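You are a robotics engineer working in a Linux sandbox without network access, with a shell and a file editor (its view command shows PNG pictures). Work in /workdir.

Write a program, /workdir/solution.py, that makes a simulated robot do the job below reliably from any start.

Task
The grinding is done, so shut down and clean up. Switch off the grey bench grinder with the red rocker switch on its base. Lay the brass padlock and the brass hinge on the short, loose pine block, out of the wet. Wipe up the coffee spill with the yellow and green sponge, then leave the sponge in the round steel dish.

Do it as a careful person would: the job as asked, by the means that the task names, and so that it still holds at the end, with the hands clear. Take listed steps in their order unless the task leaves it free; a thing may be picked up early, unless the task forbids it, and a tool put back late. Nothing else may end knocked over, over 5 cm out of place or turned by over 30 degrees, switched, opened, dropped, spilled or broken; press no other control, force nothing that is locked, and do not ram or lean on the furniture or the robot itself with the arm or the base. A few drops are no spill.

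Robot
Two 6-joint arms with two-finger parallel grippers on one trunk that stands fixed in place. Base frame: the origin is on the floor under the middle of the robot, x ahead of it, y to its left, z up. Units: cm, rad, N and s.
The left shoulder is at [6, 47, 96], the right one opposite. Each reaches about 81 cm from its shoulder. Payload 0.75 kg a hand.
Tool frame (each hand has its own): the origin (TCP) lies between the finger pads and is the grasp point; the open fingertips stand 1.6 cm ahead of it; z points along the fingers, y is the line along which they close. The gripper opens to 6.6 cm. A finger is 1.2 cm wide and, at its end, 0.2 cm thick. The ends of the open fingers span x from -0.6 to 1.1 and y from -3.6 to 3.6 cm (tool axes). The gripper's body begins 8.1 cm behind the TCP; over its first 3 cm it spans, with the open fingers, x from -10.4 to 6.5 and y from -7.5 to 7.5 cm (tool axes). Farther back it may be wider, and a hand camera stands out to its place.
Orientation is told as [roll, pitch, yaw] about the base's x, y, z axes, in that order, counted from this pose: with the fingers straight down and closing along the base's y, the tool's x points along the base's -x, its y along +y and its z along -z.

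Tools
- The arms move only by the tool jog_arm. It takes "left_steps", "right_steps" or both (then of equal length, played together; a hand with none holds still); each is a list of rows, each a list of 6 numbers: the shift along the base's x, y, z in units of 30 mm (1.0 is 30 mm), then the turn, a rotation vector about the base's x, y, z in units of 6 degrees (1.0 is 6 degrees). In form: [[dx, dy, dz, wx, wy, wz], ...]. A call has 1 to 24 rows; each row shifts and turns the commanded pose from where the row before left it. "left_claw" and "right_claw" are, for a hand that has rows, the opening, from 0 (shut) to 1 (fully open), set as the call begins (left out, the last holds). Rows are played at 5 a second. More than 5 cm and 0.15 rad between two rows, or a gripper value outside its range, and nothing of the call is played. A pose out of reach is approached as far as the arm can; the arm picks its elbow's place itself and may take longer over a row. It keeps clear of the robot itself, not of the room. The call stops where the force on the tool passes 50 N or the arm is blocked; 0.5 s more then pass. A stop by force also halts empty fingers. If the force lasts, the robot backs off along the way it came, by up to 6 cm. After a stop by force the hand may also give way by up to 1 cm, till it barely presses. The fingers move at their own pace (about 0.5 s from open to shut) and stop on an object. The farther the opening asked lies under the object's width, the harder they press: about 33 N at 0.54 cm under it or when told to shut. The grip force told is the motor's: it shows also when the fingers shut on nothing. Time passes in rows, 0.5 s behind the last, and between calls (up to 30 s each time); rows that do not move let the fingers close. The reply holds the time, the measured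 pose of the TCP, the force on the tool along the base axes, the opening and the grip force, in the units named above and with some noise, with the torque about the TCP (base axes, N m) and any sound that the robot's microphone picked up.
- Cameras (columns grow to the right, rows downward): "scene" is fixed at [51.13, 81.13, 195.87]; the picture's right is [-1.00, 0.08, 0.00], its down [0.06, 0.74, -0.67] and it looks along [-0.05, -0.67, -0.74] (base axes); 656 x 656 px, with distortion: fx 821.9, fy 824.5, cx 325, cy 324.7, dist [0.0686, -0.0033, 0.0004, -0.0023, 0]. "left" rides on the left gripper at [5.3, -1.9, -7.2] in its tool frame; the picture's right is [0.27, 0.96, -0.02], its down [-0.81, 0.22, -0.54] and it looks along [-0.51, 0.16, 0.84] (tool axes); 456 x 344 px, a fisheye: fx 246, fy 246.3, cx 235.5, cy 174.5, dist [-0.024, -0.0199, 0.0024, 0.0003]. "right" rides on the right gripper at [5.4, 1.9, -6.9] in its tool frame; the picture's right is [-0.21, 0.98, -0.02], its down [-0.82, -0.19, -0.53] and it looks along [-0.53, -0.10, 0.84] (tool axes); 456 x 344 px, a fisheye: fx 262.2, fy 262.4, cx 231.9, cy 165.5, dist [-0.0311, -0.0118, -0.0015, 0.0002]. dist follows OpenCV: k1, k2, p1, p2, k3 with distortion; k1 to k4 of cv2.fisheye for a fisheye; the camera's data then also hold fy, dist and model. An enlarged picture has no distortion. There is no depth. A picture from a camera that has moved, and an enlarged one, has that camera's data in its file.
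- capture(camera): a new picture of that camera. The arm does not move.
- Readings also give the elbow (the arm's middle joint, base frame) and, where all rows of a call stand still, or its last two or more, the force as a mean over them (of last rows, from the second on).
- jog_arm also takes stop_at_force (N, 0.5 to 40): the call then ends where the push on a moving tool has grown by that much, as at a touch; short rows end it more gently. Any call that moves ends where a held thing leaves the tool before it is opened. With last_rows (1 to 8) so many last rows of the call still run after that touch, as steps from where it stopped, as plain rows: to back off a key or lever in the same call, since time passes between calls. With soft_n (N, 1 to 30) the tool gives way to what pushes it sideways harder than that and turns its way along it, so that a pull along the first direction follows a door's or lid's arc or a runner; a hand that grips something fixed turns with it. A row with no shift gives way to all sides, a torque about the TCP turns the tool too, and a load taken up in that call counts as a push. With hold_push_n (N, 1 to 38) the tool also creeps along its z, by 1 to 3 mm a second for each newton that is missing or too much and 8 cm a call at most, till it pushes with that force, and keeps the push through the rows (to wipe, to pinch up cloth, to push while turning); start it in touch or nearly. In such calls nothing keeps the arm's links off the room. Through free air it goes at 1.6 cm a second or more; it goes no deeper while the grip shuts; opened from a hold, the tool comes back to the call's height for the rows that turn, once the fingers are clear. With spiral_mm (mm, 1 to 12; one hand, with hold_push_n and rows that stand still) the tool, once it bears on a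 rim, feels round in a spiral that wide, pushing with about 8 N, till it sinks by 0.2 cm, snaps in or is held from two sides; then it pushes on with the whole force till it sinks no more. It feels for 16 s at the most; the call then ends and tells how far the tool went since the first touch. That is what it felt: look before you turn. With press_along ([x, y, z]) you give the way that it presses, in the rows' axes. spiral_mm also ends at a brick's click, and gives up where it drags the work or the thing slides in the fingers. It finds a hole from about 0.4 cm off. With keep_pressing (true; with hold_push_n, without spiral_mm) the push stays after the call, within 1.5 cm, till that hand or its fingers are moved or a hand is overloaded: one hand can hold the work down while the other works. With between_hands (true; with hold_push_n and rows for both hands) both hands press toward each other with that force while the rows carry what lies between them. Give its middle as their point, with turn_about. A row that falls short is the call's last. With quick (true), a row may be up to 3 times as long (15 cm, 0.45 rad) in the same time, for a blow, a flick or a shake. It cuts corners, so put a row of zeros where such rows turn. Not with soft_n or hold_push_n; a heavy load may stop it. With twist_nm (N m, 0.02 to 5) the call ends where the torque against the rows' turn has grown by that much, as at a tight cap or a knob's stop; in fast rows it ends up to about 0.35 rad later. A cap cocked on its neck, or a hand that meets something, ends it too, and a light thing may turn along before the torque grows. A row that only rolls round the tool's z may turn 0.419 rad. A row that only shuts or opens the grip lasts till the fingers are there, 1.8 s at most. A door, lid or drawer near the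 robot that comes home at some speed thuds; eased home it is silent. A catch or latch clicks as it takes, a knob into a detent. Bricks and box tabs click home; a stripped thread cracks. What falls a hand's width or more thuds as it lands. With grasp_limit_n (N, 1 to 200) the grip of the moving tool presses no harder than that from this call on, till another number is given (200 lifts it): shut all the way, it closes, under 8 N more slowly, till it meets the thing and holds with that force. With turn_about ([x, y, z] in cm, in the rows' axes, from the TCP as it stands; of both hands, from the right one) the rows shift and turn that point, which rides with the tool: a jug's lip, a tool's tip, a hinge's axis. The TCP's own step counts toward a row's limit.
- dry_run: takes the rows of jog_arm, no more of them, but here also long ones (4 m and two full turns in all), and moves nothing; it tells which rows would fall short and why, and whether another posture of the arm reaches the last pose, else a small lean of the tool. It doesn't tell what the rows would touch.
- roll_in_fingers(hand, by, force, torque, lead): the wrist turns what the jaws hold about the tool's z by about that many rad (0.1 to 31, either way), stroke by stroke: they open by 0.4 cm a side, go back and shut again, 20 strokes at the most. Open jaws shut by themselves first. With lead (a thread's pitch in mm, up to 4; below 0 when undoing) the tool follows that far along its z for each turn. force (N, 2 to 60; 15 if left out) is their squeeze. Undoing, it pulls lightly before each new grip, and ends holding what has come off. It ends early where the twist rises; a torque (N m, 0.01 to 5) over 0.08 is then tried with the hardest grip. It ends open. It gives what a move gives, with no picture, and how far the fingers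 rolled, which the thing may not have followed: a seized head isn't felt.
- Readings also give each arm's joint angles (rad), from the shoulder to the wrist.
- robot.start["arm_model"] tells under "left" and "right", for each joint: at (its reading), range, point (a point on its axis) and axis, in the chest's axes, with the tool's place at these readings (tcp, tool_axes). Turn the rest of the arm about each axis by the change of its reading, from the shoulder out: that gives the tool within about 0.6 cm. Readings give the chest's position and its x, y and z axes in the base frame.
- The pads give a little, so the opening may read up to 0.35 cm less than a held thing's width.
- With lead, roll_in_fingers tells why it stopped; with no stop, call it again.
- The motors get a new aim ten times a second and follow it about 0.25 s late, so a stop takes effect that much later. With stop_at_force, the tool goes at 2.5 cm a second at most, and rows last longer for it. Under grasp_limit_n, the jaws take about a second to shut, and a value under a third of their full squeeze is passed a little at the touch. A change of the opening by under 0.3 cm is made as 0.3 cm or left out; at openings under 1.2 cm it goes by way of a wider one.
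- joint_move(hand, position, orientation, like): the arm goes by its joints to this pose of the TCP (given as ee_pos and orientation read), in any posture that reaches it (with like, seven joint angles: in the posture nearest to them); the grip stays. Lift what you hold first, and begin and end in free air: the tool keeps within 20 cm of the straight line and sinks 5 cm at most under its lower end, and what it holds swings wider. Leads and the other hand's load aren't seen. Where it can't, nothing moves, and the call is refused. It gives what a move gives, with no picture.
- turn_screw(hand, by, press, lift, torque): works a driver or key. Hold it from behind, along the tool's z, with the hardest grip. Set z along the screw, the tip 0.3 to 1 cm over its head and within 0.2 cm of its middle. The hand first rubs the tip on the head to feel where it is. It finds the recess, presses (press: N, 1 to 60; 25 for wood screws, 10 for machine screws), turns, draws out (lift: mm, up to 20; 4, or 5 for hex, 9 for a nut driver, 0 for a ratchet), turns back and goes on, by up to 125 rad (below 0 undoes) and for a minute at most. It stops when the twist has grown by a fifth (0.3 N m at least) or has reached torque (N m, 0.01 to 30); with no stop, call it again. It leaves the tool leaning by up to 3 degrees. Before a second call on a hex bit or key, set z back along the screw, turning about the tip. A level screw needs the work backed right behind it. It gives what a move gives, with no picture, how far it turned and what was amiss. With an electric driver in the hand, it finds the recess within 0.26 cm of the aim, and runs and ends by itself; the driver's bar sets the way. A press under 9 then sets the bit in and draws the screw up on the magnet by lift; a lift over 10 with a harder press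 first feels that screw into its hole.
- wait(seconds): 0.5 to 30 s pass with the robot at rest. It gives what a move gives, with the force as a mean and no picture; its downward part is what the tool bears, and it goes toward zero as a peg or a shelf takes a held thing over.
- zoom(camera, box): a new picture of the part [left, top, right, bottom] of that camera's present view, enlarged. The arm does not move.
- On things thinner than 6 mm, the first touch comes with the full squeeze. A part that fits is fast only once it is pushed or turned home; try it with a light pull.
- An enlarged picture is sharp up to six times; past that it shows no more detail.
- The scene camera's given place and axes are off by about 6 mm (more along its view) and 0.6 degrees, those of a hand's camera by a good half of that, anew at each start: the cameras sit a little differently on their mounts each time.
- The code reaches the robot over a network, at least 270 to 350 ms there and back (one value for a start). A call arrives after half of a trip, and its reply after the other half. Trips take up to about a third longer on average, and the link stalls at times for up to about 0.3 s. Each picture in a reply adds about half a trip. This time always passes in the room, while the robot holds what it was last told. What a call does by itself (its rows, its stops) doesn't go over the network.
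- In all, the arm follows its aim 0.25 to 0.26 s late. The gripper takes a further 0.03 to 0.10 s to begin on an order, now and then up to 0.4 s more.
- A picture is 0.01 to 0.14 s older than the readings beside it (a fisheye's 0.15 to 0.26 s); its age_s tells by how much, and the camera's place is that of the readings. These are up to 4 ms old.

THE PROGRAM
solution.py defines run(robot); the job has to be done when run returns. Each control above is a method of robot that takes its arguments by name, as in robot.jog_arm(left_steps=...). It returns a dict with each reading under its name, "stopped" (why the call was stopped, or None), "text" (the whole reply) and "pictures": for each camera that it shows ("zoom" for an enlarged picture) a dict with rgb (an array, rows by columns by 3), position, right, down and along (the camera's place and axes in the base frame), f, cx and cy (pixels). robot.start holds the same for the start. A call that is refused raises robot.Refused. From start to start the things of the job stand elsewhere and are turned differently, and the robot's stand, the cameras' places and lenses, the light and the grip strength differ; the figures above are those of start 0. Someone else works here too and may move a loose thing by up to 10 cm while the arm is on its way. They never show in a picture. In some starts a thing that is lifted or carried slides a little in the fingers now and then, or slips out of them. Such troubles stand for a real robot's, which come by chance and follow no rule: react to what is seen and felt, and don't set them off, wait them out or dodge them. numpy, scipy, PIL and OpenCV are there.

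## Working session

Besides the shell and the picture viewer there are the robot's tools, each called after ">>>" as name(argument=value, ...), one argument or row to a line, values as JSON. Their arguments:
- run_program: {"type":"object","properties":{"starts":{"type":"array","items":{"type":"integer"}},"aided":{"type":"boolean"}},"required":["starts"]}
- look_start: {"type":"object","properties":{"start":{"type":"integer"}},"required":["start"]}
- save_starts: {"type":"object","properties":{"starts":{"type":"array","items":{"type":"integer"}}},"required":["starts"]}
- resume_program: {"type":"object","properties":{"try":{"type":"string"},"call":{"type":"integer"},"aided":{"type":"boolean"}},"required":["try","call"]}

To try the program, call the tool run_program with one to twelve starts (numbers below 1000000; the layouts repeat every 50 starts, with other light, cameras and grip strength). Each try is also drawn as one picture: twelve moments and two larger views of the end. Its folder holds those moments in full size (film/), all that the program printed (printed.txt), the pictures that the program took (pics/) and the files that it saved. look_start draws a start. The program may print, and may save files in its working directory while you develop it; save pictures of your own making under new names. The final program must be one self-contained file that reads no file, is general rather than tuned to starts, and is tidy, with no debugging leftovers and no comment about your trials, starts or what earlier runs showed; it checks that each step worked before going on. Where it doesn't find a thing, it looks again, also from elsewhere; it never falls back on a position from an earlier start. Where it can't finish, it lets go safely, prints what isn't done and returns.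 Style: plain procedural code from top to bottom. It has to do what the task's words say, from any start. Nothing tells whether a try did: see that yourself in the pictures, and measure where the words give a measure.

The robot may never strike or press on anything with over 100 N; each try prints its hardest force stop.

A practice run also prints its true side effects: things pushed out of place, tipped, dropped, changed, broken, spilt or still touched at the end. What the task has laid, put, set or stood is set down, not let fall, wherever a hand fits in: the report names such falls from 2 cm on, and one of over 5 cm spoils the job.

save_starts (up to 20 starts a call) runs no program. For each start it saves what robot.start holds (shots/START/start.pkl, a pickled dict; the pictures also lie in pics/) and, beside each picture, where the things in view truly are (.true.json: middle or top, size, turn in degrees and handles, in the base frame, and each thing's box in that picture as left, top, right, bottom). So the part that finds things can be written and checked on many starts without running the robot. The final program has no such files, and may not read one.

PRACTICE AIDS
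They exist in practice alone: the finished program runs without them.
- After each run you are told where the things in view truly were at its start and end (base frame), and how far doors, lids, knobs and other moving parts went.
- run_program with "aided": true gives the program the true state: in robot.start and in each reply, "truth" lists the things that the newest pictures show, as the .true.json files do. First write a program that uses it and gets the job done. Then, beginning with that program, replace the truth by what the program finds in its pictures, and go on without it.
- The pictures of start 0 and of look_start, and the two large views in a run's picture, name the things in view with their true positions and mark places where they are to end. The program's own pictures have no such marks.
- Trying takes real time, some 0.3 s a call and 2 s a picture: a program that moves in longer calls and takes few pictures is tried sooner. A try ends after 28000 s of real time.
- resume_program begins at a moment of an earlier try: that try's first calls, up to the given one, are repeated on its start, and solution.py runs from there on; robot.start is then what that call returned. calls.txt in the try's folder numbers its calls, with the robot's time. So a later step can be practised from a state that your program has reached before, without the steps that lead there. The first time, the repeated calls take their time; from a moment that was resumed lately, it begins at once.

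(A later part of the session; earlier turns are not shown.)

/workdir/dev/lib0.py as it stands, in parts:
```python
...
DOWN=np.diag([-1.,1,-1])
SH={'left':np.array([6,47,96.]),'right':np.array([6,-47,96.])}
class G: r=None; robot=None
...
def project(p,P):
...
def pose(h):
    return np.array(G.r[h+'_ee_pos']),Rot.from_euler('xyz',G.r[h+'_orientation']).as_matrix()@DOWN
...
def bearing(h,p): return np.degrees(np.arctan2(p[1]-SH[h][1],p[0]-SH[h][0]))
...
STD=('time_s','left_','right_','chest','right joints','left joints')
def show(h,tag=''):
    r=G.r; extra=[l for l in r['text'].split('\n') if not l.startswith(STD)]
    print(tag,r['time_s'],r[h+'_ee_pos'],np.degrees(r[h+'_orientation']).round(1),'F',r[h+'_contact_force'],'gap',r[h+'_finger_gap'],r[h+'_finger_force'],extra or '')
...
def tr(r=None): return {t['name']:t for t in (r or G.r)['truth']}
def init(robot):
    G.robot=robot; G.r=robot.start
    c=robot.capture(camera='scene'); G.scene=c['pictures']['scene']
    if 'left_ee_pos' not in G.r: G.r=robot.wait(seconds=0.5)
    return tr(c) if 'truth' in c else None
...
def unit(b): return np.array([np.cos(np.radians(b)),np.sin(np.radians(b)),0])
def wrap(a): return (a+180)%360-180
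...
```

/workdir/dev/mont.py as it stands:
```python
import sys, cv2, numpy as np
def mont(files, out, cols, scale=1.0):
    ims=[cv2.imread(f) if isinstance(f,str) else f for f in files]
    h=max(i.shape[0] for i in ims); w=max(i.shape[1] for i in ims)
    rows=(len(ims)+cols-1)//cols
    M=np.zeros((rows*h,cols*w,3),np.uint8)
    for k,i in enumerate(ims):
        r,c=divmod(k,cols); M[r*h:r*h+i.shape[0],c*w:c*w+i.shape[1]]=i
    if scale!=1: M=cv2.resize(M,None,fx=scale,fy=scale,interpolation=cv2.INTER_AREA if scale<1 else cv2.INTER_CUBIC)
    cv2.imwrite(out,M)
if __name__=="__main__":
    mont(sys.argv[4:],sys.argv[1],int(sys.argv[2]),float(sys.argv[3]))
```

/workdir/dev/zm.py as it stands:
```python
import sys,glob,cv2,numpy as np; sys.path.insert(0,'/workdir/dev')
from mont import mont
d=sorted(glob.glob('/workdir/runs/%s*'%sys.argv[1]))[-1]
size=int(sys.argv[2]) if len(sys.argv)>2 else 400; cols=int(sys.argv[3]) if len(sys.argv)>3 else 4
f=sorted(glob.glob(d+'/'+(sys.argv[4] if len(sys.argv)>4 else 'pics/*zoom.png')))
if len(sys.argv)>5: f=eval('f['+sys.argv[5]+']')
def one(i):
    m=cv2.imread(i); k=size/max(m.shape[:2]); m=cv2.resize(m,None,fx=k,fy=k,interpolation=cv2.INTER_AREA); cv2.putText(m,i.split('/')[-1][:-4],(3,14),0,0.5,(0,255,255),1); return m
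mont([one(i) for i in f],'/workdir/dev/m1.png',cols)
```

>>> run_program(
  starts=[0],
  aided=true,
)

```text
start 0: the program ran to its end; ended at 136 s after 92 calls; force stops 0; side effects: sponge was laid on the spill, not wiped over it; picture: runs/009_start0/film.png
truly, at the start (base frame, cm): bench grinder switch middle [81.6, -23.5, 88.7], turned to 7.0 degrees (shut -7.0, open 7.0); padlock middle [46.0, 29.2, 86.7], turned 108.0 degrees; pine block middle [40.2, 6.2, 88.1], turned 54.0 degrees; hinge middle [30.1, 20.7, 86.3], turned -4.0 degrees; sponge middle [37.5, -34.4, 87.5]; steel parts dish middle [66.9, -10.1, 88.1], turned -73.0 degrees; sanding block middle [58.1, 12.0, 87.4], turned 3.0 degrees; thick screw middle [51.4, 36.4, 86.3], turned 61.0 degrees; bench battery charger middle [61.3, 23.6, 88.4], turned -79.0 degrees; driver chuck middle [60.0, 34.7, 104.9], turned to 0.0 degrees (shut 0.0, open 360.0); steel plate middle [36.5, 46.0, 86.3], turned -34.0 degrees; measuring jug middle [66.8, -64.7, 97.2], turned -57.0 degrees; bench charger plug middle [65.0, 4.1, 86.6], turned -95.0 degrees; thick screw middle [49.3, 42.2, 86.3], turned -99.0 degrees; thick screw middle [56.6, 40.9, 86.3], turned -24.0 degrees; driver trigger middle [66.5, 36.6, 100.5], slid to -0.0 (shut 0.0, open 0.7)
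truly, at the end (base frame, cm): bench grinder switch middle [81.6, -23.5, 88.7], turned to 7.0 degrees (shut -7.0, open 7.0); padlock middle [46.0, 29.2, 86.7], turned 108.0 degrees; pine block middle [40.2, 6.2, 88.1], turned 54.0 degrees; hinge middle [28.0, 20.5, 86.3], turned 4.0 degrees; sponge middle [37.5, -34.4, 87.5]; steel parts dish middle [66.9, -10.1, 88.1], turned -73.0 degrees; steel plate middle [36.5, 46.0, 86.3], turned -34.0 degrees; thick screw middle [51.4, 36.4, 86.3], turned 61.0 degrees; thick screw middle [49.3, 42.2, 86.3], turned -99.0 degrees; sanding block middle [58.1, 12.0, 87.4], turned 3.0 degrees; bench battery charger middle [61.3, 23.6, 88.4], turned -79.0 degrees; thick screw middle [56.6, 40.9, 86.3], turned -24.0 degrees; driver chuck middle [60.0, 34.7, 104.9], turned to 0.0 degrees (shut 0.0, open 360.0); measuring jug middle [66.8, -64.7, 97.2], turned -57.0 degrees; bench charger plug middle [65.0, 4.1, 86.6], turned -95.0 degrees; driver battery pack middle [68.3, 37.1, 87.9], turned 106.0 degrees
truly, parts that move: bench grinder switch turns from -7 (shut) to 7 (open) degrees: 7 at the start, 7 to 7 on the way, 7 at the end; driver chuck turns from 0 (shut) to 360 (open) degrees: 0 at the start, 0 to 0 on the way, 0 at the end; driver trigger slides from 0 (shut) to 7 (open) mm: -0 at the start, -0 to -0 on the way, -0 at the end
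95, 20.51, 87.82] [  0.3 -20.7 -90.8] F [0.2, 1.3, 14.2] gap 3.62 0.3 
shut 60.8 [28.05, 20.41, 87.82] [  0.5 -21.  -91.2] F [-0.6, 1.9, 13.1] gap 0.58 32.7 
{'name': 'hinge', 'centre': [29.4, 20.7, 86.3], 'size': [3.5, 7.6, 0.7], 'yaw': -1.0, 'tilt': 1, 'foot_top_z': [85.9, 86.7]}
lift 63.5 [27.34, 21.18, 89.92] [ -1.6 -18.8 -90.2] F [-0.2, 0.8, -10.4] gap 0.58 33.3 
{'name': 'hinge', 'centre': [28.6, 21.5, 88.4], 'size': [3.5, 7.6, 0.7], 'yaw': 1.0, 'tilt': 3, 'foot_top_z': [87.9, 88.8]}
waited 77.9 [27.5, 21.09, 90.71] [ -0.7 -19.6 -90.7] F [-6.7, 8.9, 0.0] gap 0.58 33.1 
{'name': 'hinge', 'centre': [28.8, 21.4, 89.1], 'size': [3.5, 7.6, 0.7], 'yaw': 1.0, 'tilt': 2, 'foot_top_z': [88.7, 89.5]}
    touch dz 0.18 z 89.69 [1.7, 0.6, 6.6]
    touch dz 0.30 z 89.39 [2.6, -0.3, 5.9]
    touch dz 0.29 z 89.10 [2.8, -1.1, 6.4]
    touch dz 0.31 z 88.79 [2.3, -1.6, 6.3]
    touch dz 0.26 z 88.53 [2.6, -0.5, 6.7]
    touch dz 0.29 z 88.24 [2.5, -0.7, 5.4]
    touch dz 0.33 z 87.91 [2.8, -1.1, 6.1]
    touch dz 0.12 z 87.79 [2.4, -0.9, 10.6]
{'name': 'hinge', 'centre': [28.2, 20.8, 86.3], 'size': [3.5, 7.6, 0.7], 'yaw': 1.0, 'tilt': 0, 'foot_top_z': [85.9, 86.6]}
    touch dz 0.35 z 88.69 [2.2, -2.0, 6.5]
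    touch dz 0.35 z 88.34 [0.7, -0.3, 6.0]
    touch dz 0.21 z 88.13 [1.6, 1.1, 7.8]
    touch dz 0.01 z 88.12 [-0.9, 3.7, 15.1]
down 0.22 102.7 [26.86, 21.12, 88.12] [ -0.2 -40.5 -88.3] F [-0.9, 3.7, 15.1] gap 3.66 0.0 
shut 104.7 [26.96, 21.01, 88.13] [  0.2 -40.8 -88.4] F [2.7, 1.3, 12.1] gap 0.54 32.8 
{'name': 'hinge', 'centre': [28.3, 20.7, 86.3], 'size': [3.5, 7.6, 0.7], 'yaw': 4.0, 'tilt': 1, 'foot_top_z': [85.9, 86.7]}
lift 107.3 [26.46, 21.52, 90.46] [ -1.9 -38.8 -87.3] F [-1.4, 0.1, -11.0] gap 0.54 33.3 
{'name': 'hinge', 'centre': [27.8, 21.1, 88.7], 'size': [3.5, 7.6, 0.7], 'yaw': 4.0, 'tilt': 2, 'foot_top_z': [88.3, 89.1]}
waited 122.0 [26.42, 21.45, 91.31] [ -0.7 -39.5 -88.5] F [-8.5, 8.1, -0.3] gap 0.56 33.0 
{'name': 'hinge', 'centre': [27.8, 21.0, 89.6], 'size': [3.5, 7.6, 0.7], 'yaw': 4.0, 'tilt': 3, 'foot_top_z': [89.1, 90.0]}
    touch dz 0.19 z 89.55 [2.4, -0.7, 6.7]
    touch dz 0.37 z 89.18 [1.6, -1.0, 4.6]
    touch dz 0.35 z 88.83 [1.7, -0.6, 6.6]
    touch dz 0.25 z 88.58 [2.8, -0.3, 5.8]
    touch dz 0.31 z 88.27 [3.2, -0.5, 6.0]
    touch dz 0.11 z 88.16 [3.6, 0.8, 7.6]
    touch dz 0.01 z 88.15 [0.3, 2.1, 10.6]
{'name': 'hinge', 'centre': [28.0, 20.5, 86.3], 'size': [3.5, 7.6, 0.7], 'yaw': 4.0, 'tilt': 0, 'foot_top_z': [85.9, 86.6]}
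```

```bash
cd /workdir; grep -v touch runs/009*/printed.txt | head -8 | cut -c1-200; python3 dev/zm.py 009 320 6 'pics/*zoom.png' '1:3]+f[6:8]+f[11:13'
```

```text
down -0.01 13.8 [28.79, 20.4, 87.69] [  0.2  -0.3 -94. ] F [4.0, -3.0, 21.8] gap 3.64 1.6 
shut 16.1 [29.02, 20.27, 87.66] [  0.9  -0.7 -94. ] F [3.3, -2.5, 16.5] gap 0.61 33.0 
{'name': 'hinge', 'centre': [30.2, 20.5, 86.3], 'size': [3.5, 7.6, 0.7], 'yaw': -5.0, 'tilt': 3, 'foot_top_z': [85.9, 86.8]}
lift 18.7 [28.23, 20.93, 89.74] [ -1.4   1.5 -94. ] F [-1.7, 0.8, -10.5] gap 0.59 32.5 
{'name': 'hinge', 'centre': [29.4, 21.3, 88.4], 'size': [3.5, 7.6, 0.7], 'yaw': -3.0, 'tilt': 2, 'foot_top_z': [87.9, 88.9]}
waited 33.1 [28.46, 20.71, 90.87] [ -0.3   0.3 -94. ] F [-7.6, 11.4, -4.0] gap 0.59 33.3 
{'name': 'hinge', 'centre': [29.6, 21.1, 89.5], 'size': [3.5, 7.6, 0.7], 'yaw': -3.0, 'tilt': 3, 'foot_top_z': [89.1, 89.9]}
{'name': 'hinge', 'centre': [29.1, 20.9, 86.3], 'size': [3.5, 7.6, 0.7], 'yaw': -1.0, 'tilt': 0, 'foot_top_z': [85.9, 86.6]}
```

View /workdir/dev/m1.png

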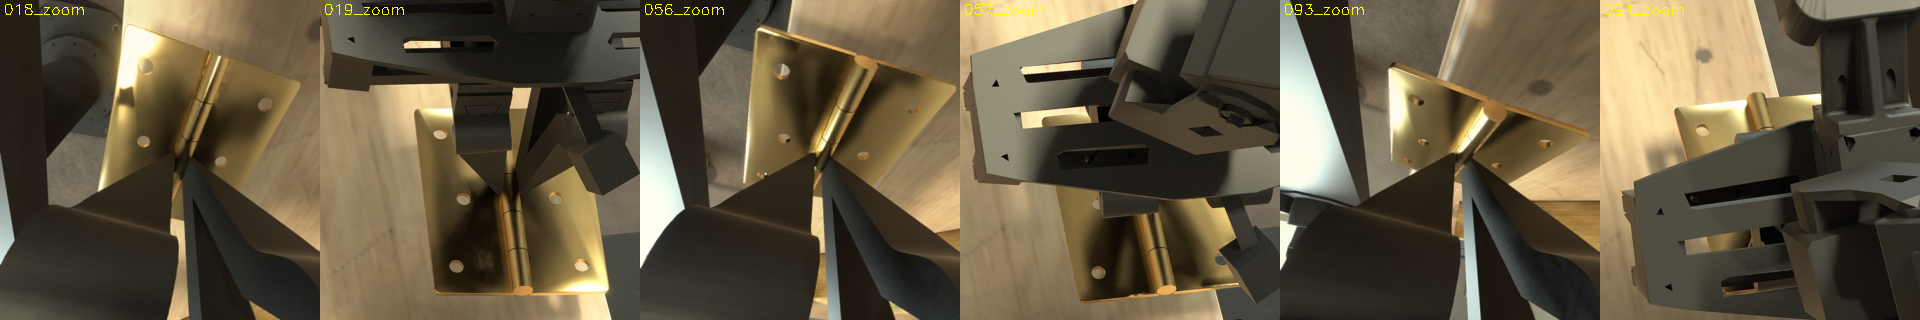

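```bash
cd /workdir; cat >> dev/lib0.py <<'E'
def tool_axes(yaw,lean=0,side=0): return Rot.from_euler('ZXY',[yaw,side,-lean],degrees=True).as_matrix()@DOWN
def polar(h,p,R):
    yaw,side,lean=Rot.from_matrix(R@DOWN).as_euler('ZXY',degrees=True); b=bearing(h,p)
    return np.array([np.hypot(*(p-SH[h])[:2]),b,p[2],wrap(yaw-b),-lean,side])
def unpolar(h,v): return np.r_[(SH[h]+v[0]*unit(v[1]))[:2],v[2]],tool_axes(v[1]+v[3],v[4],v[5])
def path_rows(h,p,R,step=3.5):
    a,b=polar(h,*pose(h)),polar(h,np.array(p,float),R)
    for n in range(1,200):
        P=[unpolar(h,a+(b-a)*k/n) for k in range(n+1)]
        rows=np.array([np.r_[q[0]-o[0],Rot.from_matrix(q[1]@o[1].T).as_rotvec()] for o,q in zip(P,P[1:])])
        if np.linalg.norm(rows[:,:3],axis=1).max()<=step and np.linalg.norm(rows[:,3:],axis=1).max()<=0.13: break
    return (rows/np.repeat([3,np.radians(6)],3)).tolist()
def go(h,p,R,claw=None,step=3.5,it=1,still=1,**kw):
    for k in range(it):
        rows=path_rows(h,p,R,step)+[[0]*6]*still
        for i in range(0,len(rows),24):
            a={h+'_steps':rows[i:i+24]}
            if claw is not None: a[h+'_claw']=claw
            G.r=G.robot.jog_arm(**a,**kw)
            ex=[l[:150] for l in G.r['text'].split('\n') if not l.startswith(STD)]
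            if ex: print('   !',ex)
            if G.r['stopped']: break
def wrist(h,p,R): return np.linalg.norm(p-R[:,2]*19.97-SH[h])
def park(h):
    s=1 if h=='left' else -1
    p=np.array([9,s*21,110.]); go(h,p,tool_axes(bearing(h,p)),claw=1)
E
cat > dev/c1.py <<'E'
def run(robot):
    T=init(robot); zb=T['pine block']['foot_top_z'][0]; D=[]; ALL=dict(T)
    def keep(tag,r,cam):
        ALL.update({k:v for k,v in tr(r).items() if k not in ALL})
        D.append(dict(tag=tag,pic=r['pictures'][cam],truth=tr(r),r={k:v for k,v in G.r.items() if k not in('pictures','truth','text')}))
    def sz(tag,P,rad):
        sc=G.scene; u=project(sc,P); r=min(327,rad*sc['f']/np.linalg.norm(np.array(P)-sc['position'])); u=np.clip(u,r,656-r)
        keep(tag,robot.zoom(camera='scene',box=[int(u[0]-r),int(u[1]-r),int(u[0]+r),int(u[1]+r)]),'zoom')
    for h in('left','right'):
        p,R=pose(h); go(h,[p[0],p[1],max(p[2],108)],R); park(h); show(h,'parked')
    r=robot.capture(camera='scene'); keep('scene',r,'scene'); T.update(tr(r))
    C=lambda n:np.array(T[n]['centre'])
    sw=C('bench grinder switch'); w='right' if sw[1]<0 else 'left'
    rng=np.random.default_rng(int(sw[0]*100))
    sz('tileR',[45,sw[1]+8,zb],24); sz('tileL',[40,sw[1]+45,zb],24)
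    for n,rad in(('pine block',13),('hinge',9),('padlock',9),('steel parts dish',12),('bench grinder switch',9)): sz('z '+n,C(n),rad)
    def hover(h,n,c,ax,heights,minlean=0):
        b=bearing(h,c)
        if abs(wrap(ax-b+30))>90: ax+=180
        for i,z in enumerate(heights):
            p=np.r_[c[:2]+rng.normal(0,0.12*z+0.2,2),zb+z+1.6]
            for L in range(minlean,50,5):
                if wrist(h,p,tool_axes(ax,L))<58: break
            else: ax=b; L=40
            R=tool_axes(ax,L)
            if i==0: go(h,[p[0],p[1],max(p[2],zb+11)],R,claw=1)
            go(h,p,R,it=2); keep('h %s %d'%(n,i),robot.capture(camera=h),h)
        go(h,[p[0],p[1],zb+12],R)
    def sidelook(h,n,c):
        b=bearing(h,c); p=np.r_[(SH[h]+unit(b)*min(np.hypot(*(c-SH[h])[:2])-4,56))[:2],zb+14]
        go(h,p,tool_axes(b,10),claw=1,it=2); keep('h %s 0'%n,robot.capture(camera=h),h)
    far=np.hypot(*(C('pine block')-SH['left'])[:2]); ml=int(np.clip((far-54)*3,0,25))
    b=bearing('left',C('pine block'))
    hover('left','pine block',C('pine block'),b+((T['pine block']['yaw']-b+45)%90-45),(13,8),ml)
    t=T['hinge']; hover('left','hinge',C('hinge')-unit(t['yaw'])*(t['size'][0]/2-0.35),t['yaw']+90,(7,3.5),ml)
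    hover('left','padlock',C('padlock'),T['padlock']['yaw']+90,(7,3.5),ml)
    if w=='right': park('left')
    sidelook(w,'spill',np.array([43,sw[1]+14,zb]))
    c=np.array(T['sponge']['corners']); a=max(c[0,:2]-c[1,:2],c[1,:2]-c[2,:2],key=np.linalg.norm)
    hover(w,'sponge',C('sponge'),np.degrees(np.arctan2(a[1],a[0])),(9,5),15)
    sidelook(w,'steel parts dish',C('steel parts dish'))
    b=bearing(w,sw); Dd=np.hypot(*(sw-SH[w])[:2])
    for i,(back,z,L) in enumerate(((16,11,35),(max(5,Dd-73),7,45))):
        go(w,np.r_[(sw-unit(b)*back)[:2],zb+z],tool_axes(b,L),it=2,step=2); keep('h switch %d'%i,robot.capture(camera=w),w)
    pickle.dump((D,ALL),open('data.pkl','wb'))
E
cat dev/lib0.py dev/c1.py > solution.py
```

```text
(no output)
```

>>> run_program(
  starts=[6,28],
  aided=true,
)

```text
start 6: the program ran to its end; ended at 86 s after 58 calls; force stops 0; side effects: sponge was laid on the spill, not wiped over it; picture: runs/010_start6/film.png
truly, at the start (base frame, cm): bench grinder switch middle [84.5, -34.8, 89.1], turned to 7.0 degrees (shut -7.0, open 7.0); padlock middle [46.7, 9.6, 87.1], turned -61.0 degrees; pine block middle [34.1, -6.8, 88.5], turned 105.0 degrees; hinge middle [34.4, 14.1, 86.7], turned -63.0 degrees; sponge middle [45.3, -51.5, 88.0]; steel parts dish middle [70.8, -33.7, 88.6], turned 117.0 degrees; sanding block middle [53.4, -2.3, 87.8], turned 52.0 degrees; thick screw middle [51.1, 19.5, 86.7], turned 69.0 degrees; bench charger plug middle [57.5, -9.0, 87.0], turned -89.0 degrees; steel plate middle [36.6, 30.7, 86.7], turned -45.0 degrees; driver chuck middle [57.0, 25.9, 105.3], turned to 0.0 degrees (shut 0.0, open 360.0); thick screw middle [52.7, 24.6, 86.7], turned -22.0 degrees; bench battery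 charger middle [61.6, 11.2, 88.8], turned -76.0 degrees; thick screw middle [52.7, 30.6, 86.7], turned -91.0 degrees; driver trigger middle [63.8, 26.4, 100.9], slid to -0.0 (shut 0.0, open 0.7)
truly, at the end (base frame, cm): bench grinder switch middle [84.5, -34.8, 89.1], turned to 7.0 degrees (shut -7.0, open 7.0); padlock middle [46.7, 9.6, 87.1], turned -61.0 degrees; pine block middle [34.1, -6.8, 88.5], turned 105.0 degrees; hinge middle [34.4, 14.1, 86.7], turned -63.0 degrees; sponge middle [45.3, -51.5, 88.0]; steel parts dish middle [70.8, -33.7, 88.6], turned 117.0 degrees; bench grinder wheels middle [92.0, -34.1, 98.8], turned to 1591217.0 degrees (shut 0.0, open 180.0); hard-wired grinder flex middle [91.6, -19.1, 87.3]; bench charger plug middle [57.5, -9.0, 87.0], turned -89.0 degrees; steel plate middle [36.6, 30.7, 86.7], turned -45.0 degrees; funnel middle [93.6, -72.9, 96.5], turned -128.0 degrees; measuring jug middle [79.7, -78.8, 97.6], turned -24.0 degrees; sanding block middle [53.4, -2.3, 87.8], turned 52.0 degrees
truly, parts that move: bench grinder switch turns from -7 (shut) to 7 (open) degrees: 7 at the start, 7 to 7 on the way, 7 at the end; driver chuck turns from 0 (shut) to 360 (open) degrees: 0 at the start, 0 to 0 on the way, 0 at the end; driver trigger slides from 0 (shut) to 7 (open) mm: -0 at the start, -0 to -0 on the way, -0 at the end; driver pack gauge button slides from 0 (shut) to 2 (open) mm: -0 at the start, -0 to -0 on the way, -0 at the end; bench grinder wheels turns from 0 (shut) to 180 (open) degrees: 1.42384e+06 at the start, 1.42384e+06 to 1.59122e+06 on the way, 1.59122e+06 at the end
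parked 5.2 [9.06, 20.64, 109.88] [ -0.5   1.  -83. ] F [2.3, -12.0, 5.2] gap 6.59 0.0 
parked 10.2 [8.97, -20.88, 109.73] [ 0.2  0.6 83.1] F [2.4, 11.8, 6.7] gap 6.59 0.0

start 28: the program ran to its end; ended at 78 s after 57 calls; force stops 0; side effects: sponge was laid on the spill, not wiped over it; picture: runs/010_start28/film.png
truly, at the start (base frame, cm): bench grinder switch middle [81.8, 25.9, 89.7], turned to 7.0 degrees (shut -7.0, open 7.0); padlock middle [45.3, 75.7, 87.7], turned 128.0 degrees; pine block middle [32.2, 56.5, 89.1], turned -175.0 degrees; hinge middle [28.4, 65.7, 87.3], turned -82.0 degrees; sponge middle [43.2, 11.0, 88.6]; steel parts dish middle [58.4, 33.1, 89.2], turned -179.0 degrees; measuring jug middle [74.9, -20.6, 98.2], turned -46.0 degrees
truly, at the end (base frame, cm): bench grinder switch middle [81.8, 25.9, 89.7], turned to 7.0 degrees (shut -7.0, open 7.0); padlock middle [45.3, 75.7, 87.7], turned 128.0 degrees; pine block middle [32.2, 56.5, 89.1], turned -175.0 degrees; hinge middle [28.4, 65.7, 87.3], turned -82.0 degrees; sponge middle [43.2, 11.0, 88.6]; steel parts dish middle [58.4, 33.1, 89.2], turned -179.0 degrees; bench grinder wheels middle [89.3, 26.6, 99.4], turned to 1452965.6 degrees (shut 0.0, open 180.0); hard-wired grinder flex middle [89.0, 41.5, 87.9]; right workbench drawer middle [55.1, 37.1, 72.9], slid to 0.0 (shut 0.0, open 51.5); bench charger plug middle [55.9, 51.4, 87.6], turned -73.0 degrees; sanding block middle [56.5, 60.1, 88.4], turned 5.0 degrees; funnel middle [94.2, -13.4, 97.3], turned -87.0 degrees
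truly, parts that move: bench grinder switch turns from -7 (shut) to 7 (open) degrees: 7 at the start, 7 to 7 on the way, 7 at the end; driver chuck turns from 0 (shut) to 360 (open) degrees: 0 at the start, 0 to 0 on the way, 0 at the end; driver trigger slides from 0 (shut) to 7 (open) mm: -0 at the start, -0 to -0 on the way, -0 at the end; driver pack gauge button slides from 0 (shut) to 2 (open) mm: -0 at the start, -0 to -0 on the way, -0 at the end; right started screw slides from 0 (shut) to 22 (open) mm: 0 at the start, 0 to 0 on the way, 0 at the end; bench grinder wheels turns from 0 (shut) to 180 (open) degrees: 1.27391e+06 at the start, 1.27391e+06 to 1.45297e+06 on the way, 1.45297e+06 at the end; right workbench drawer slides from 0 (shut) to 515 (open) mm: 0 at the start, 0 to 0 on the way, 0 at the end
parked 5.1 [9.11, 20.94, 109.87] [ -0.2   1.1 -82.8] F [3.0, -12.7, 8.8] gap 6.6 0.0 
parked 10.7 [9.29, -20.4, 110.07] [ 0.1 -0.1 83.2] F [1.9, 12.8, 6.0] gap 6.6 0.1
```

```bash
cd /workdir; ls -la runs/010_start6 | head; df -h . | tail -1; python3 dev/zm.py 010_start6 300 6 'pics/*.png' '4:'
```

```text
total 16724
drwxr-xr-x  4 agent agent     4096 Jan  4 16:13 .
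drwxr-xr-x 11 agent agent     4096 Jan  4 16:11 ..
-rw-r--r--  1 agent agent     1010 Jan  1  1970 calls.txt
-rw-r--r--  1 agent agent 16035408 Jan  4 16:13 data.pkl
drwxr-xr-x  2 agent agent     4096 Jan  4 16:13 film
-rw-r--r--  1 agent agent  1055069 Jan  1  1970 film.png
drwxr-xr-x  2 agent agent     4096 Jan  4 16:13 pics
-rw-r--r--  1 agent agent      172 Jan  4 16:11 printed.txt
-rw-r--r--  1 agent agent     7589 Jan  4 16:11 solution.py
/dev/vda        252G  1.6G   80G   2% /
```

View /workdir/dev/m1.png

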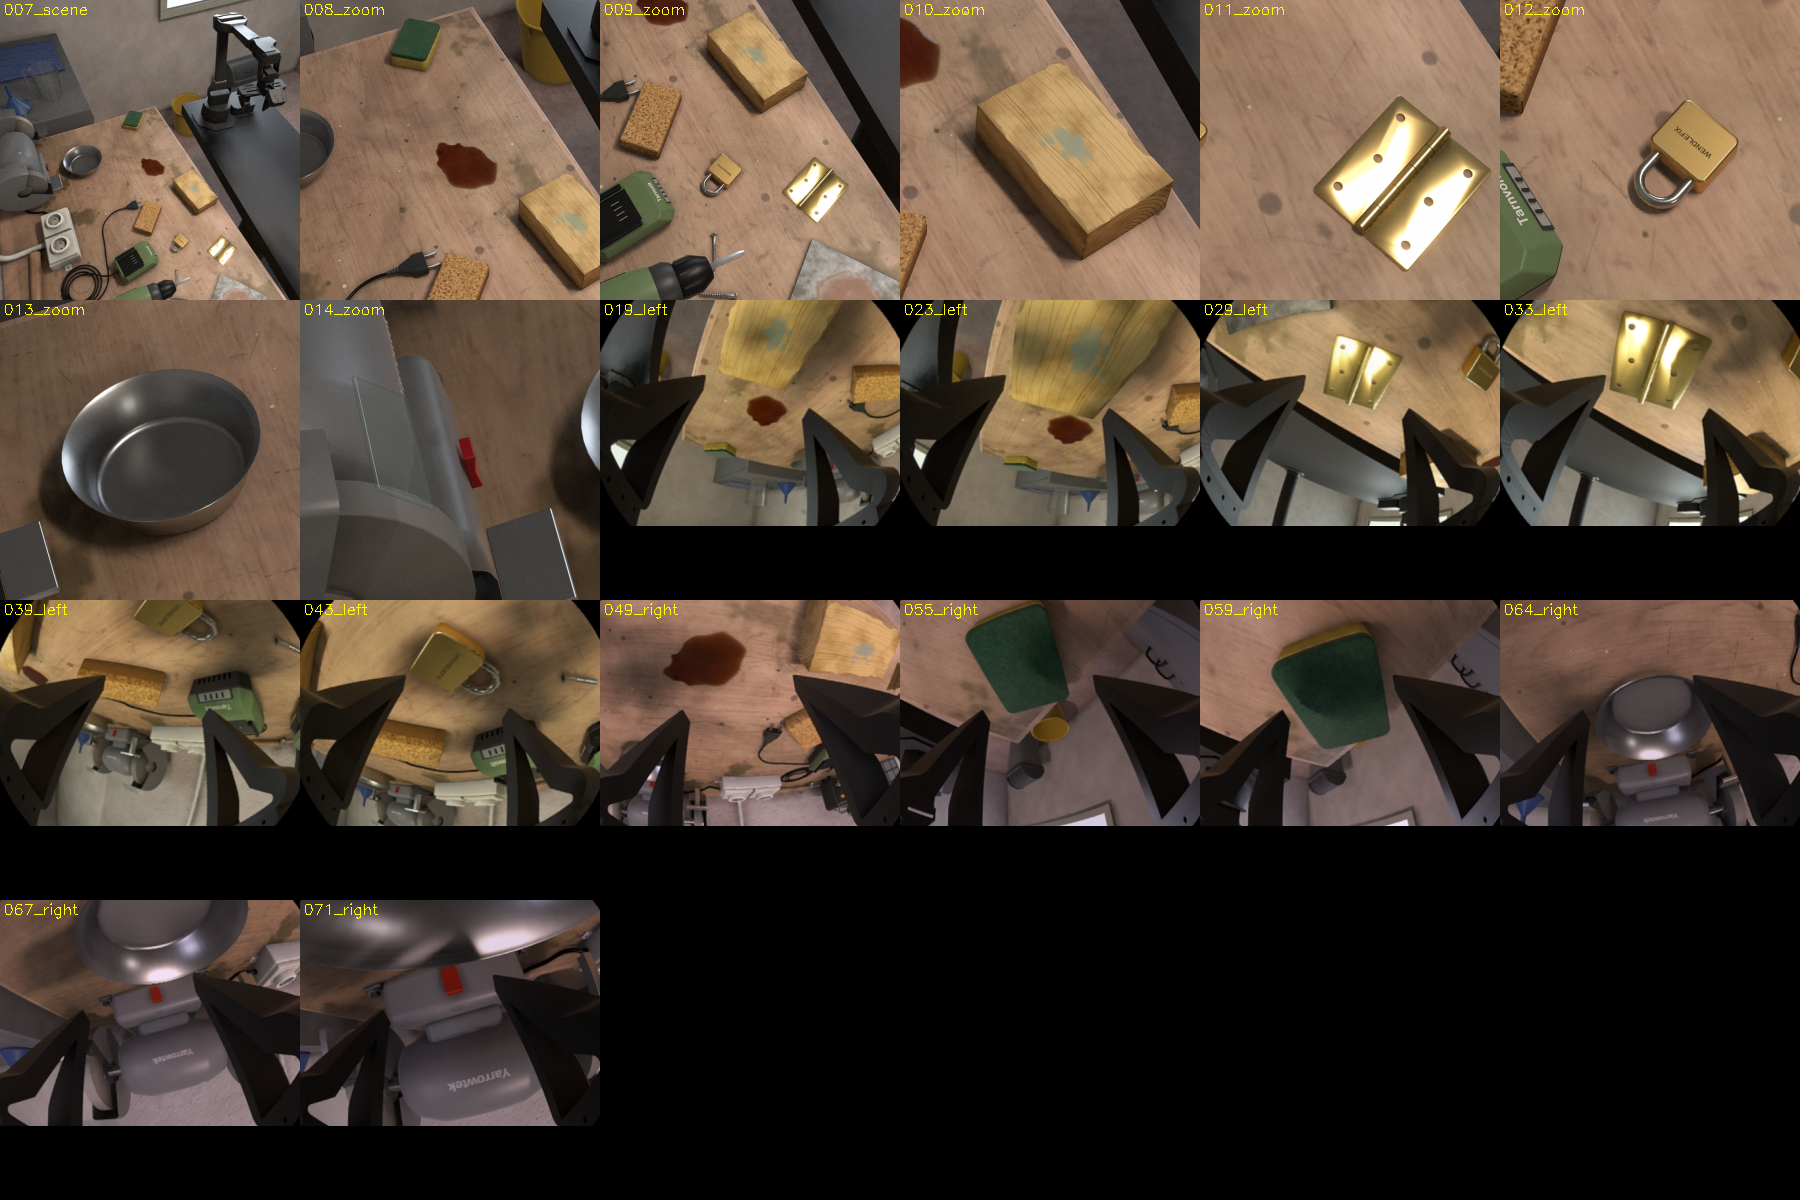

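```bash
cd /workdir/dev; cat > reg.py <<'E'
from lib0 import *
import glob,sys
from scipy.optimize import least_squares
def load(s): return pickle.load(open(sorted(glob.glob(f'/workdir/runs/*_start{s}/data.pkl'))[-1],'rb'))
def grid(c,half,z,res):
    a=(np.arange(int(2*half*res))+.5)/res-half
    X,Y=np.meshgrid(c[0]+a,c[1]+a); return np.dstack([X,Y,np.full_like(X,z)])
def ortho(p,g):
    u=project(p,g).astype(np.float32); h,w=p['rgb'].shape[:2]
    ok=(u[...,0]>1)&(u[...,1]>1)&(u[...,0]<w-2)&(u[...,1]<h-2)
    return cv2.remap(p['rgb'],u[...,0],u[...,1],cv2.INTER_LINEAR),ok
def tex(im,ok):
    f=im.astype(np.float32)+4; ok=ok&(f[...,0]>1.2*f[...,2])&(f[...,0]>60); ok=cv2.erode(ok.astype(np.uint8),np.ones((5,5)))>0
    l=np.log(f.sum(2)); m=ok.astype(np.float32)
    b=lambda s:cv2.GaussianBlur(l*m,(0,0),s)/(cv2.GaussianBlur(m,(0,0),s)+1e-6)
    return np.clip((b(0.9)-b(5))*m,-.08,.08),ok
def moved(p,v,about):
    q=dict(p); R=Rot.from_rotvec(v[:3]).as_matrix()
    for k in('right','down','along'): q[k]=R@p[k]
    q['position']=about+R@(p['position']-about)+v[3:]; return q
def register(pic,refs,tip,zb,res=8,dbg=None):
    v=np.zeros(6); g=grid(tip,22,zb,res)
    A=np.zeros(g.shape[:2],np.float32); okA=np.zeros(g.shape[:2],bool)
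    for r in refs:
        a,o=tex(*ortho(r,g)); A[o]=a[o]; okA|=o
    for S in(28,8):
        q=moved(pic,v,tip); B,okB=tex(*ortho(q,g)); P=[];U=[];W=16
        Ap=np.pad(A,S)
        for i in range(W,len(A)-W,12):
            for j in range(W,len(A)-W,12):
                if okB[i-W:i+W,j-W:j+W].mean()<.8 or not okA[i,j]: continue
                m=cv2.matchTemplate(Ap[i-W:i+W+2*S,j-W:j+W+2*S],B[i-W:i+W,j-W:j+W],cv2.TM_CCOEFF_NORMED); _,s,_,l=cv2.minMaxLoc(m)
                if s>.5: P.append(g[i,j]+[(l[0]-S)/res,(l[1]-S)/res,0]); U.append(project(q,g[i,j]))
        if len(P)<8: return None
        P=np.array(P);U=np.array(U)
        f=lambda v:np.r_[(project(moved(pic,v,tip),P)-U).ravel(),v[:3]*15,v[3:]*.7]
        for sc in(8,2): v=least_squares(f,v,loss='cauchy',f_scale=sc).x
        e=np.linalg.norm(f(v)[:-6].reshape(-1,2),axis=1)
    if dbg is not None: dbg.append(np.clip(128+1500*np.dstack([A,B,B]),0,255).astype(np.uint8))
    return v,(e<3).sum(),len(e)
if __name__=='__main__':
  for s in map(int,sys.argv[1:]):
    D,T=load(s); zb=T['pine block']['foot_top_z'][0]
    refs=[d['pic'] for d in D if d['tag'] in('scene','tileR','tileL')]
    for d in D:
        if d['tag'][:2]!='h ': continue
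        h=min(('left','right'),key=lambda h:np.linalg.norm(d['r'][h+'_ee_pos']-d['pic']['position']))
        G.r=d['r']; p,R=pose(h); o=register(d['pic'],refs,p+1.6*R[:,2],zb)
        print(s,h,'%-22s'%d['tag'],np.array(d['r'][h+'_joint angles'])[[0,1,3,4,5,6]],(np.degrees(o[0][:3]).round(1),o[0][3:],int(o[1]),o[2]) if o else None)
E
time python3 reg.py 6 28 | sed 's/array//g'
```

```text
6 left h pine block 0         [ 1.07  0.61  0.9   0.1   1.22 -0.25] (([ 2.2, -2.4,  0.7]), ([-1.18,  0.9 , -0.02]), 179, 189)
6 left h pine block 1         [ 1.07  0.68  0.95  0.12  1.09 -0.27] (([ 2.3, -2.5,  0.4]), ([-1.37,  0.86, -0.06]), 127, 136)
6 left h hinge 0              [ 0.64  0.39  1.45  0.31  1.47 -2.1 ] (([ 3.5, -0.9, -0.7]), ([-1.07,  1.29, -0.12]), 123, 137)
6 left h hinge 1              [ 0.7   0.39  1.54  0.33  1.34 -2.06] (([ 3.5, -1.1, -1.1]), ([-1.14,  1.25, -0.11]), 97, 104)
6 left h padlock 0            [ 0.73  0.34  1.65  0.03  0.46 -0.03] (([ 2.6, -1.1, -1.3]), ([-1.69,  0.55,  0.05]), 92, 110)
6 left h padlock 1            [ 0.74  0.52  1.36 -0.    0.92  0.  ] (([ 3. , -1.7, -0.8]), ([-1.3 ,  0.86,  0.15]), 60, 67)
6 right h spill 0              [ 0.62  0.08  1.67 -0.    1.21 -0.01] (([ 3.1, -1.4,  1.4]), ([-1.42,  1.77, -0.1 ]), 245, 255)
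6 right h sponge 0             [-0.01  0.3   1.51 -0.22  1.49  2.17] (([ 2.3, -1.7,  1.8]), ([-1.17,  0.66, -0.66]), 61, 64)
6 right h sponge 1             [ 0.03  0.33  1.59 -0.22  1.37  2.23] (([ 2.5, -1.8,  1.5]), ([-1.23,  0.68, -0.66]), 42, 47)
6 right h steel parts dish 0   [ 0.2   0.69  0.8   0.    1.52 -0.01] (([ 2.5, -2.2,  1.6]), ([-0.9 ,  1.42, -0.14]), 146, 146)
6 right h switch 0             [0.15 0.62 1.08 0.   0.83 0.  ] (([ 1.6, -2.6,  1.1]), ([-0.83,  0.96,  0.4 ]), 77, 79)
6 right h switch 1             [ 0.15  1.06  0.45 -0.    0.85  0.  ] None
28 left h pine block 0         [-0.32 -0.28  2.02  0.    1.4  -0.23] (([ 4. , -0.5, -1.7]), ([ 0.35, -0.61,  0.56]), 176, 191)
28 left h pine block 1         [-0.28 -0.2   2.12 -0.    1.23 -0.19] (([ 3.6, -0.8, -2.4]), ([ 0.4 , -0.63,  0.51]), 140, 161)
28 left h hinge 0              [-0.73 -0.1   2.04 -0.    1.2  -0.59] (([ 4. ,  1.1, -2.1]), ([ 0.22, -0.37,  0.53]), 146, 170)
28 left h hinge 1              [-0.73 -0.11  2.2  -0.01  1.06 -0.59] (([ 3.5,  1. , -2.7]), ([ 0.2 , -0.34,  0.6 ]), 67, 83)
28 left h padlock 0            [-0.67  0.43  1.33 -0.01  1.38 -0.01] (([ 3.9,  0.6, -1.9]), ([ 0.47, -0.25,  0.49]), 97, 97)
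28 left h padlock 1            [-0.62  0.51  1.32  0.    1.32  0.04] (([ 4.2,  0.2, -2.2]), ([ 0.55, -0.37,  0.46]), 54, 57)
28 left h spill 0              [ 0.19 -0.18  1.95  0.    1.19 -0.01] (([ 3.1, -1.8, -1.7]), ([ 0.42, -1.51,  0.79]), 209, 221)
28 left h sponge 0             [ 0.68  0.63  0.95  0.26  1.63 -1.82] (([ 1.5, -2.7, -1.2]), ([-0.4 , -2.03, -0.04]), 67, 67)
28 left h sponge 1             [ 0.68  0.62  1.1   0.26  1.49 -1.85] (([ 1.7, -3.3, -1.6]), ([-0.57, -1.96, -0.07]), 46, 46)
28 left h steel parts dish 0   [ 0.26  0.39  1.21 -0.01  1.37  0.01] (([ 3. , -2.4, -1.1]), ([ 0.33, -1.99,  0.69]), 115, 118)
28 left h switch 0             [ 0.27  0.58  1.12  0.    0.83 -0.  ] (([ 2.8, -2.2, -1.5]), ([-0.12, -2.58,  0.92]), 123, 125)
28 left h switch 1             [ 0.27  1.07  0.46  0.01  0.86 -0.01] (([ 2.6, -2.5, -1.3]), ([-0.35, -2.63,  0.81]), 33, 33)
real	0m4.237s
user	0m3.847s
sys	0m0.525s
```

```bash
cd /workdir
python3 - <<'E'
s=open('dev/c1.py').read()
s=s.replace("            R=tool_axes(ax,L)\n","            R=tool_axes(ax,L); p[:2]-=(R[:,2]*z/-R[2,2])[:2]*0.7\n")
s=s.replace("; show(h,'parked')","")
open('dev/c1.py','w').write(s)
E
cat dev/lib0.py dev/c1.py > solution.py
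```

```text
(no output)
```

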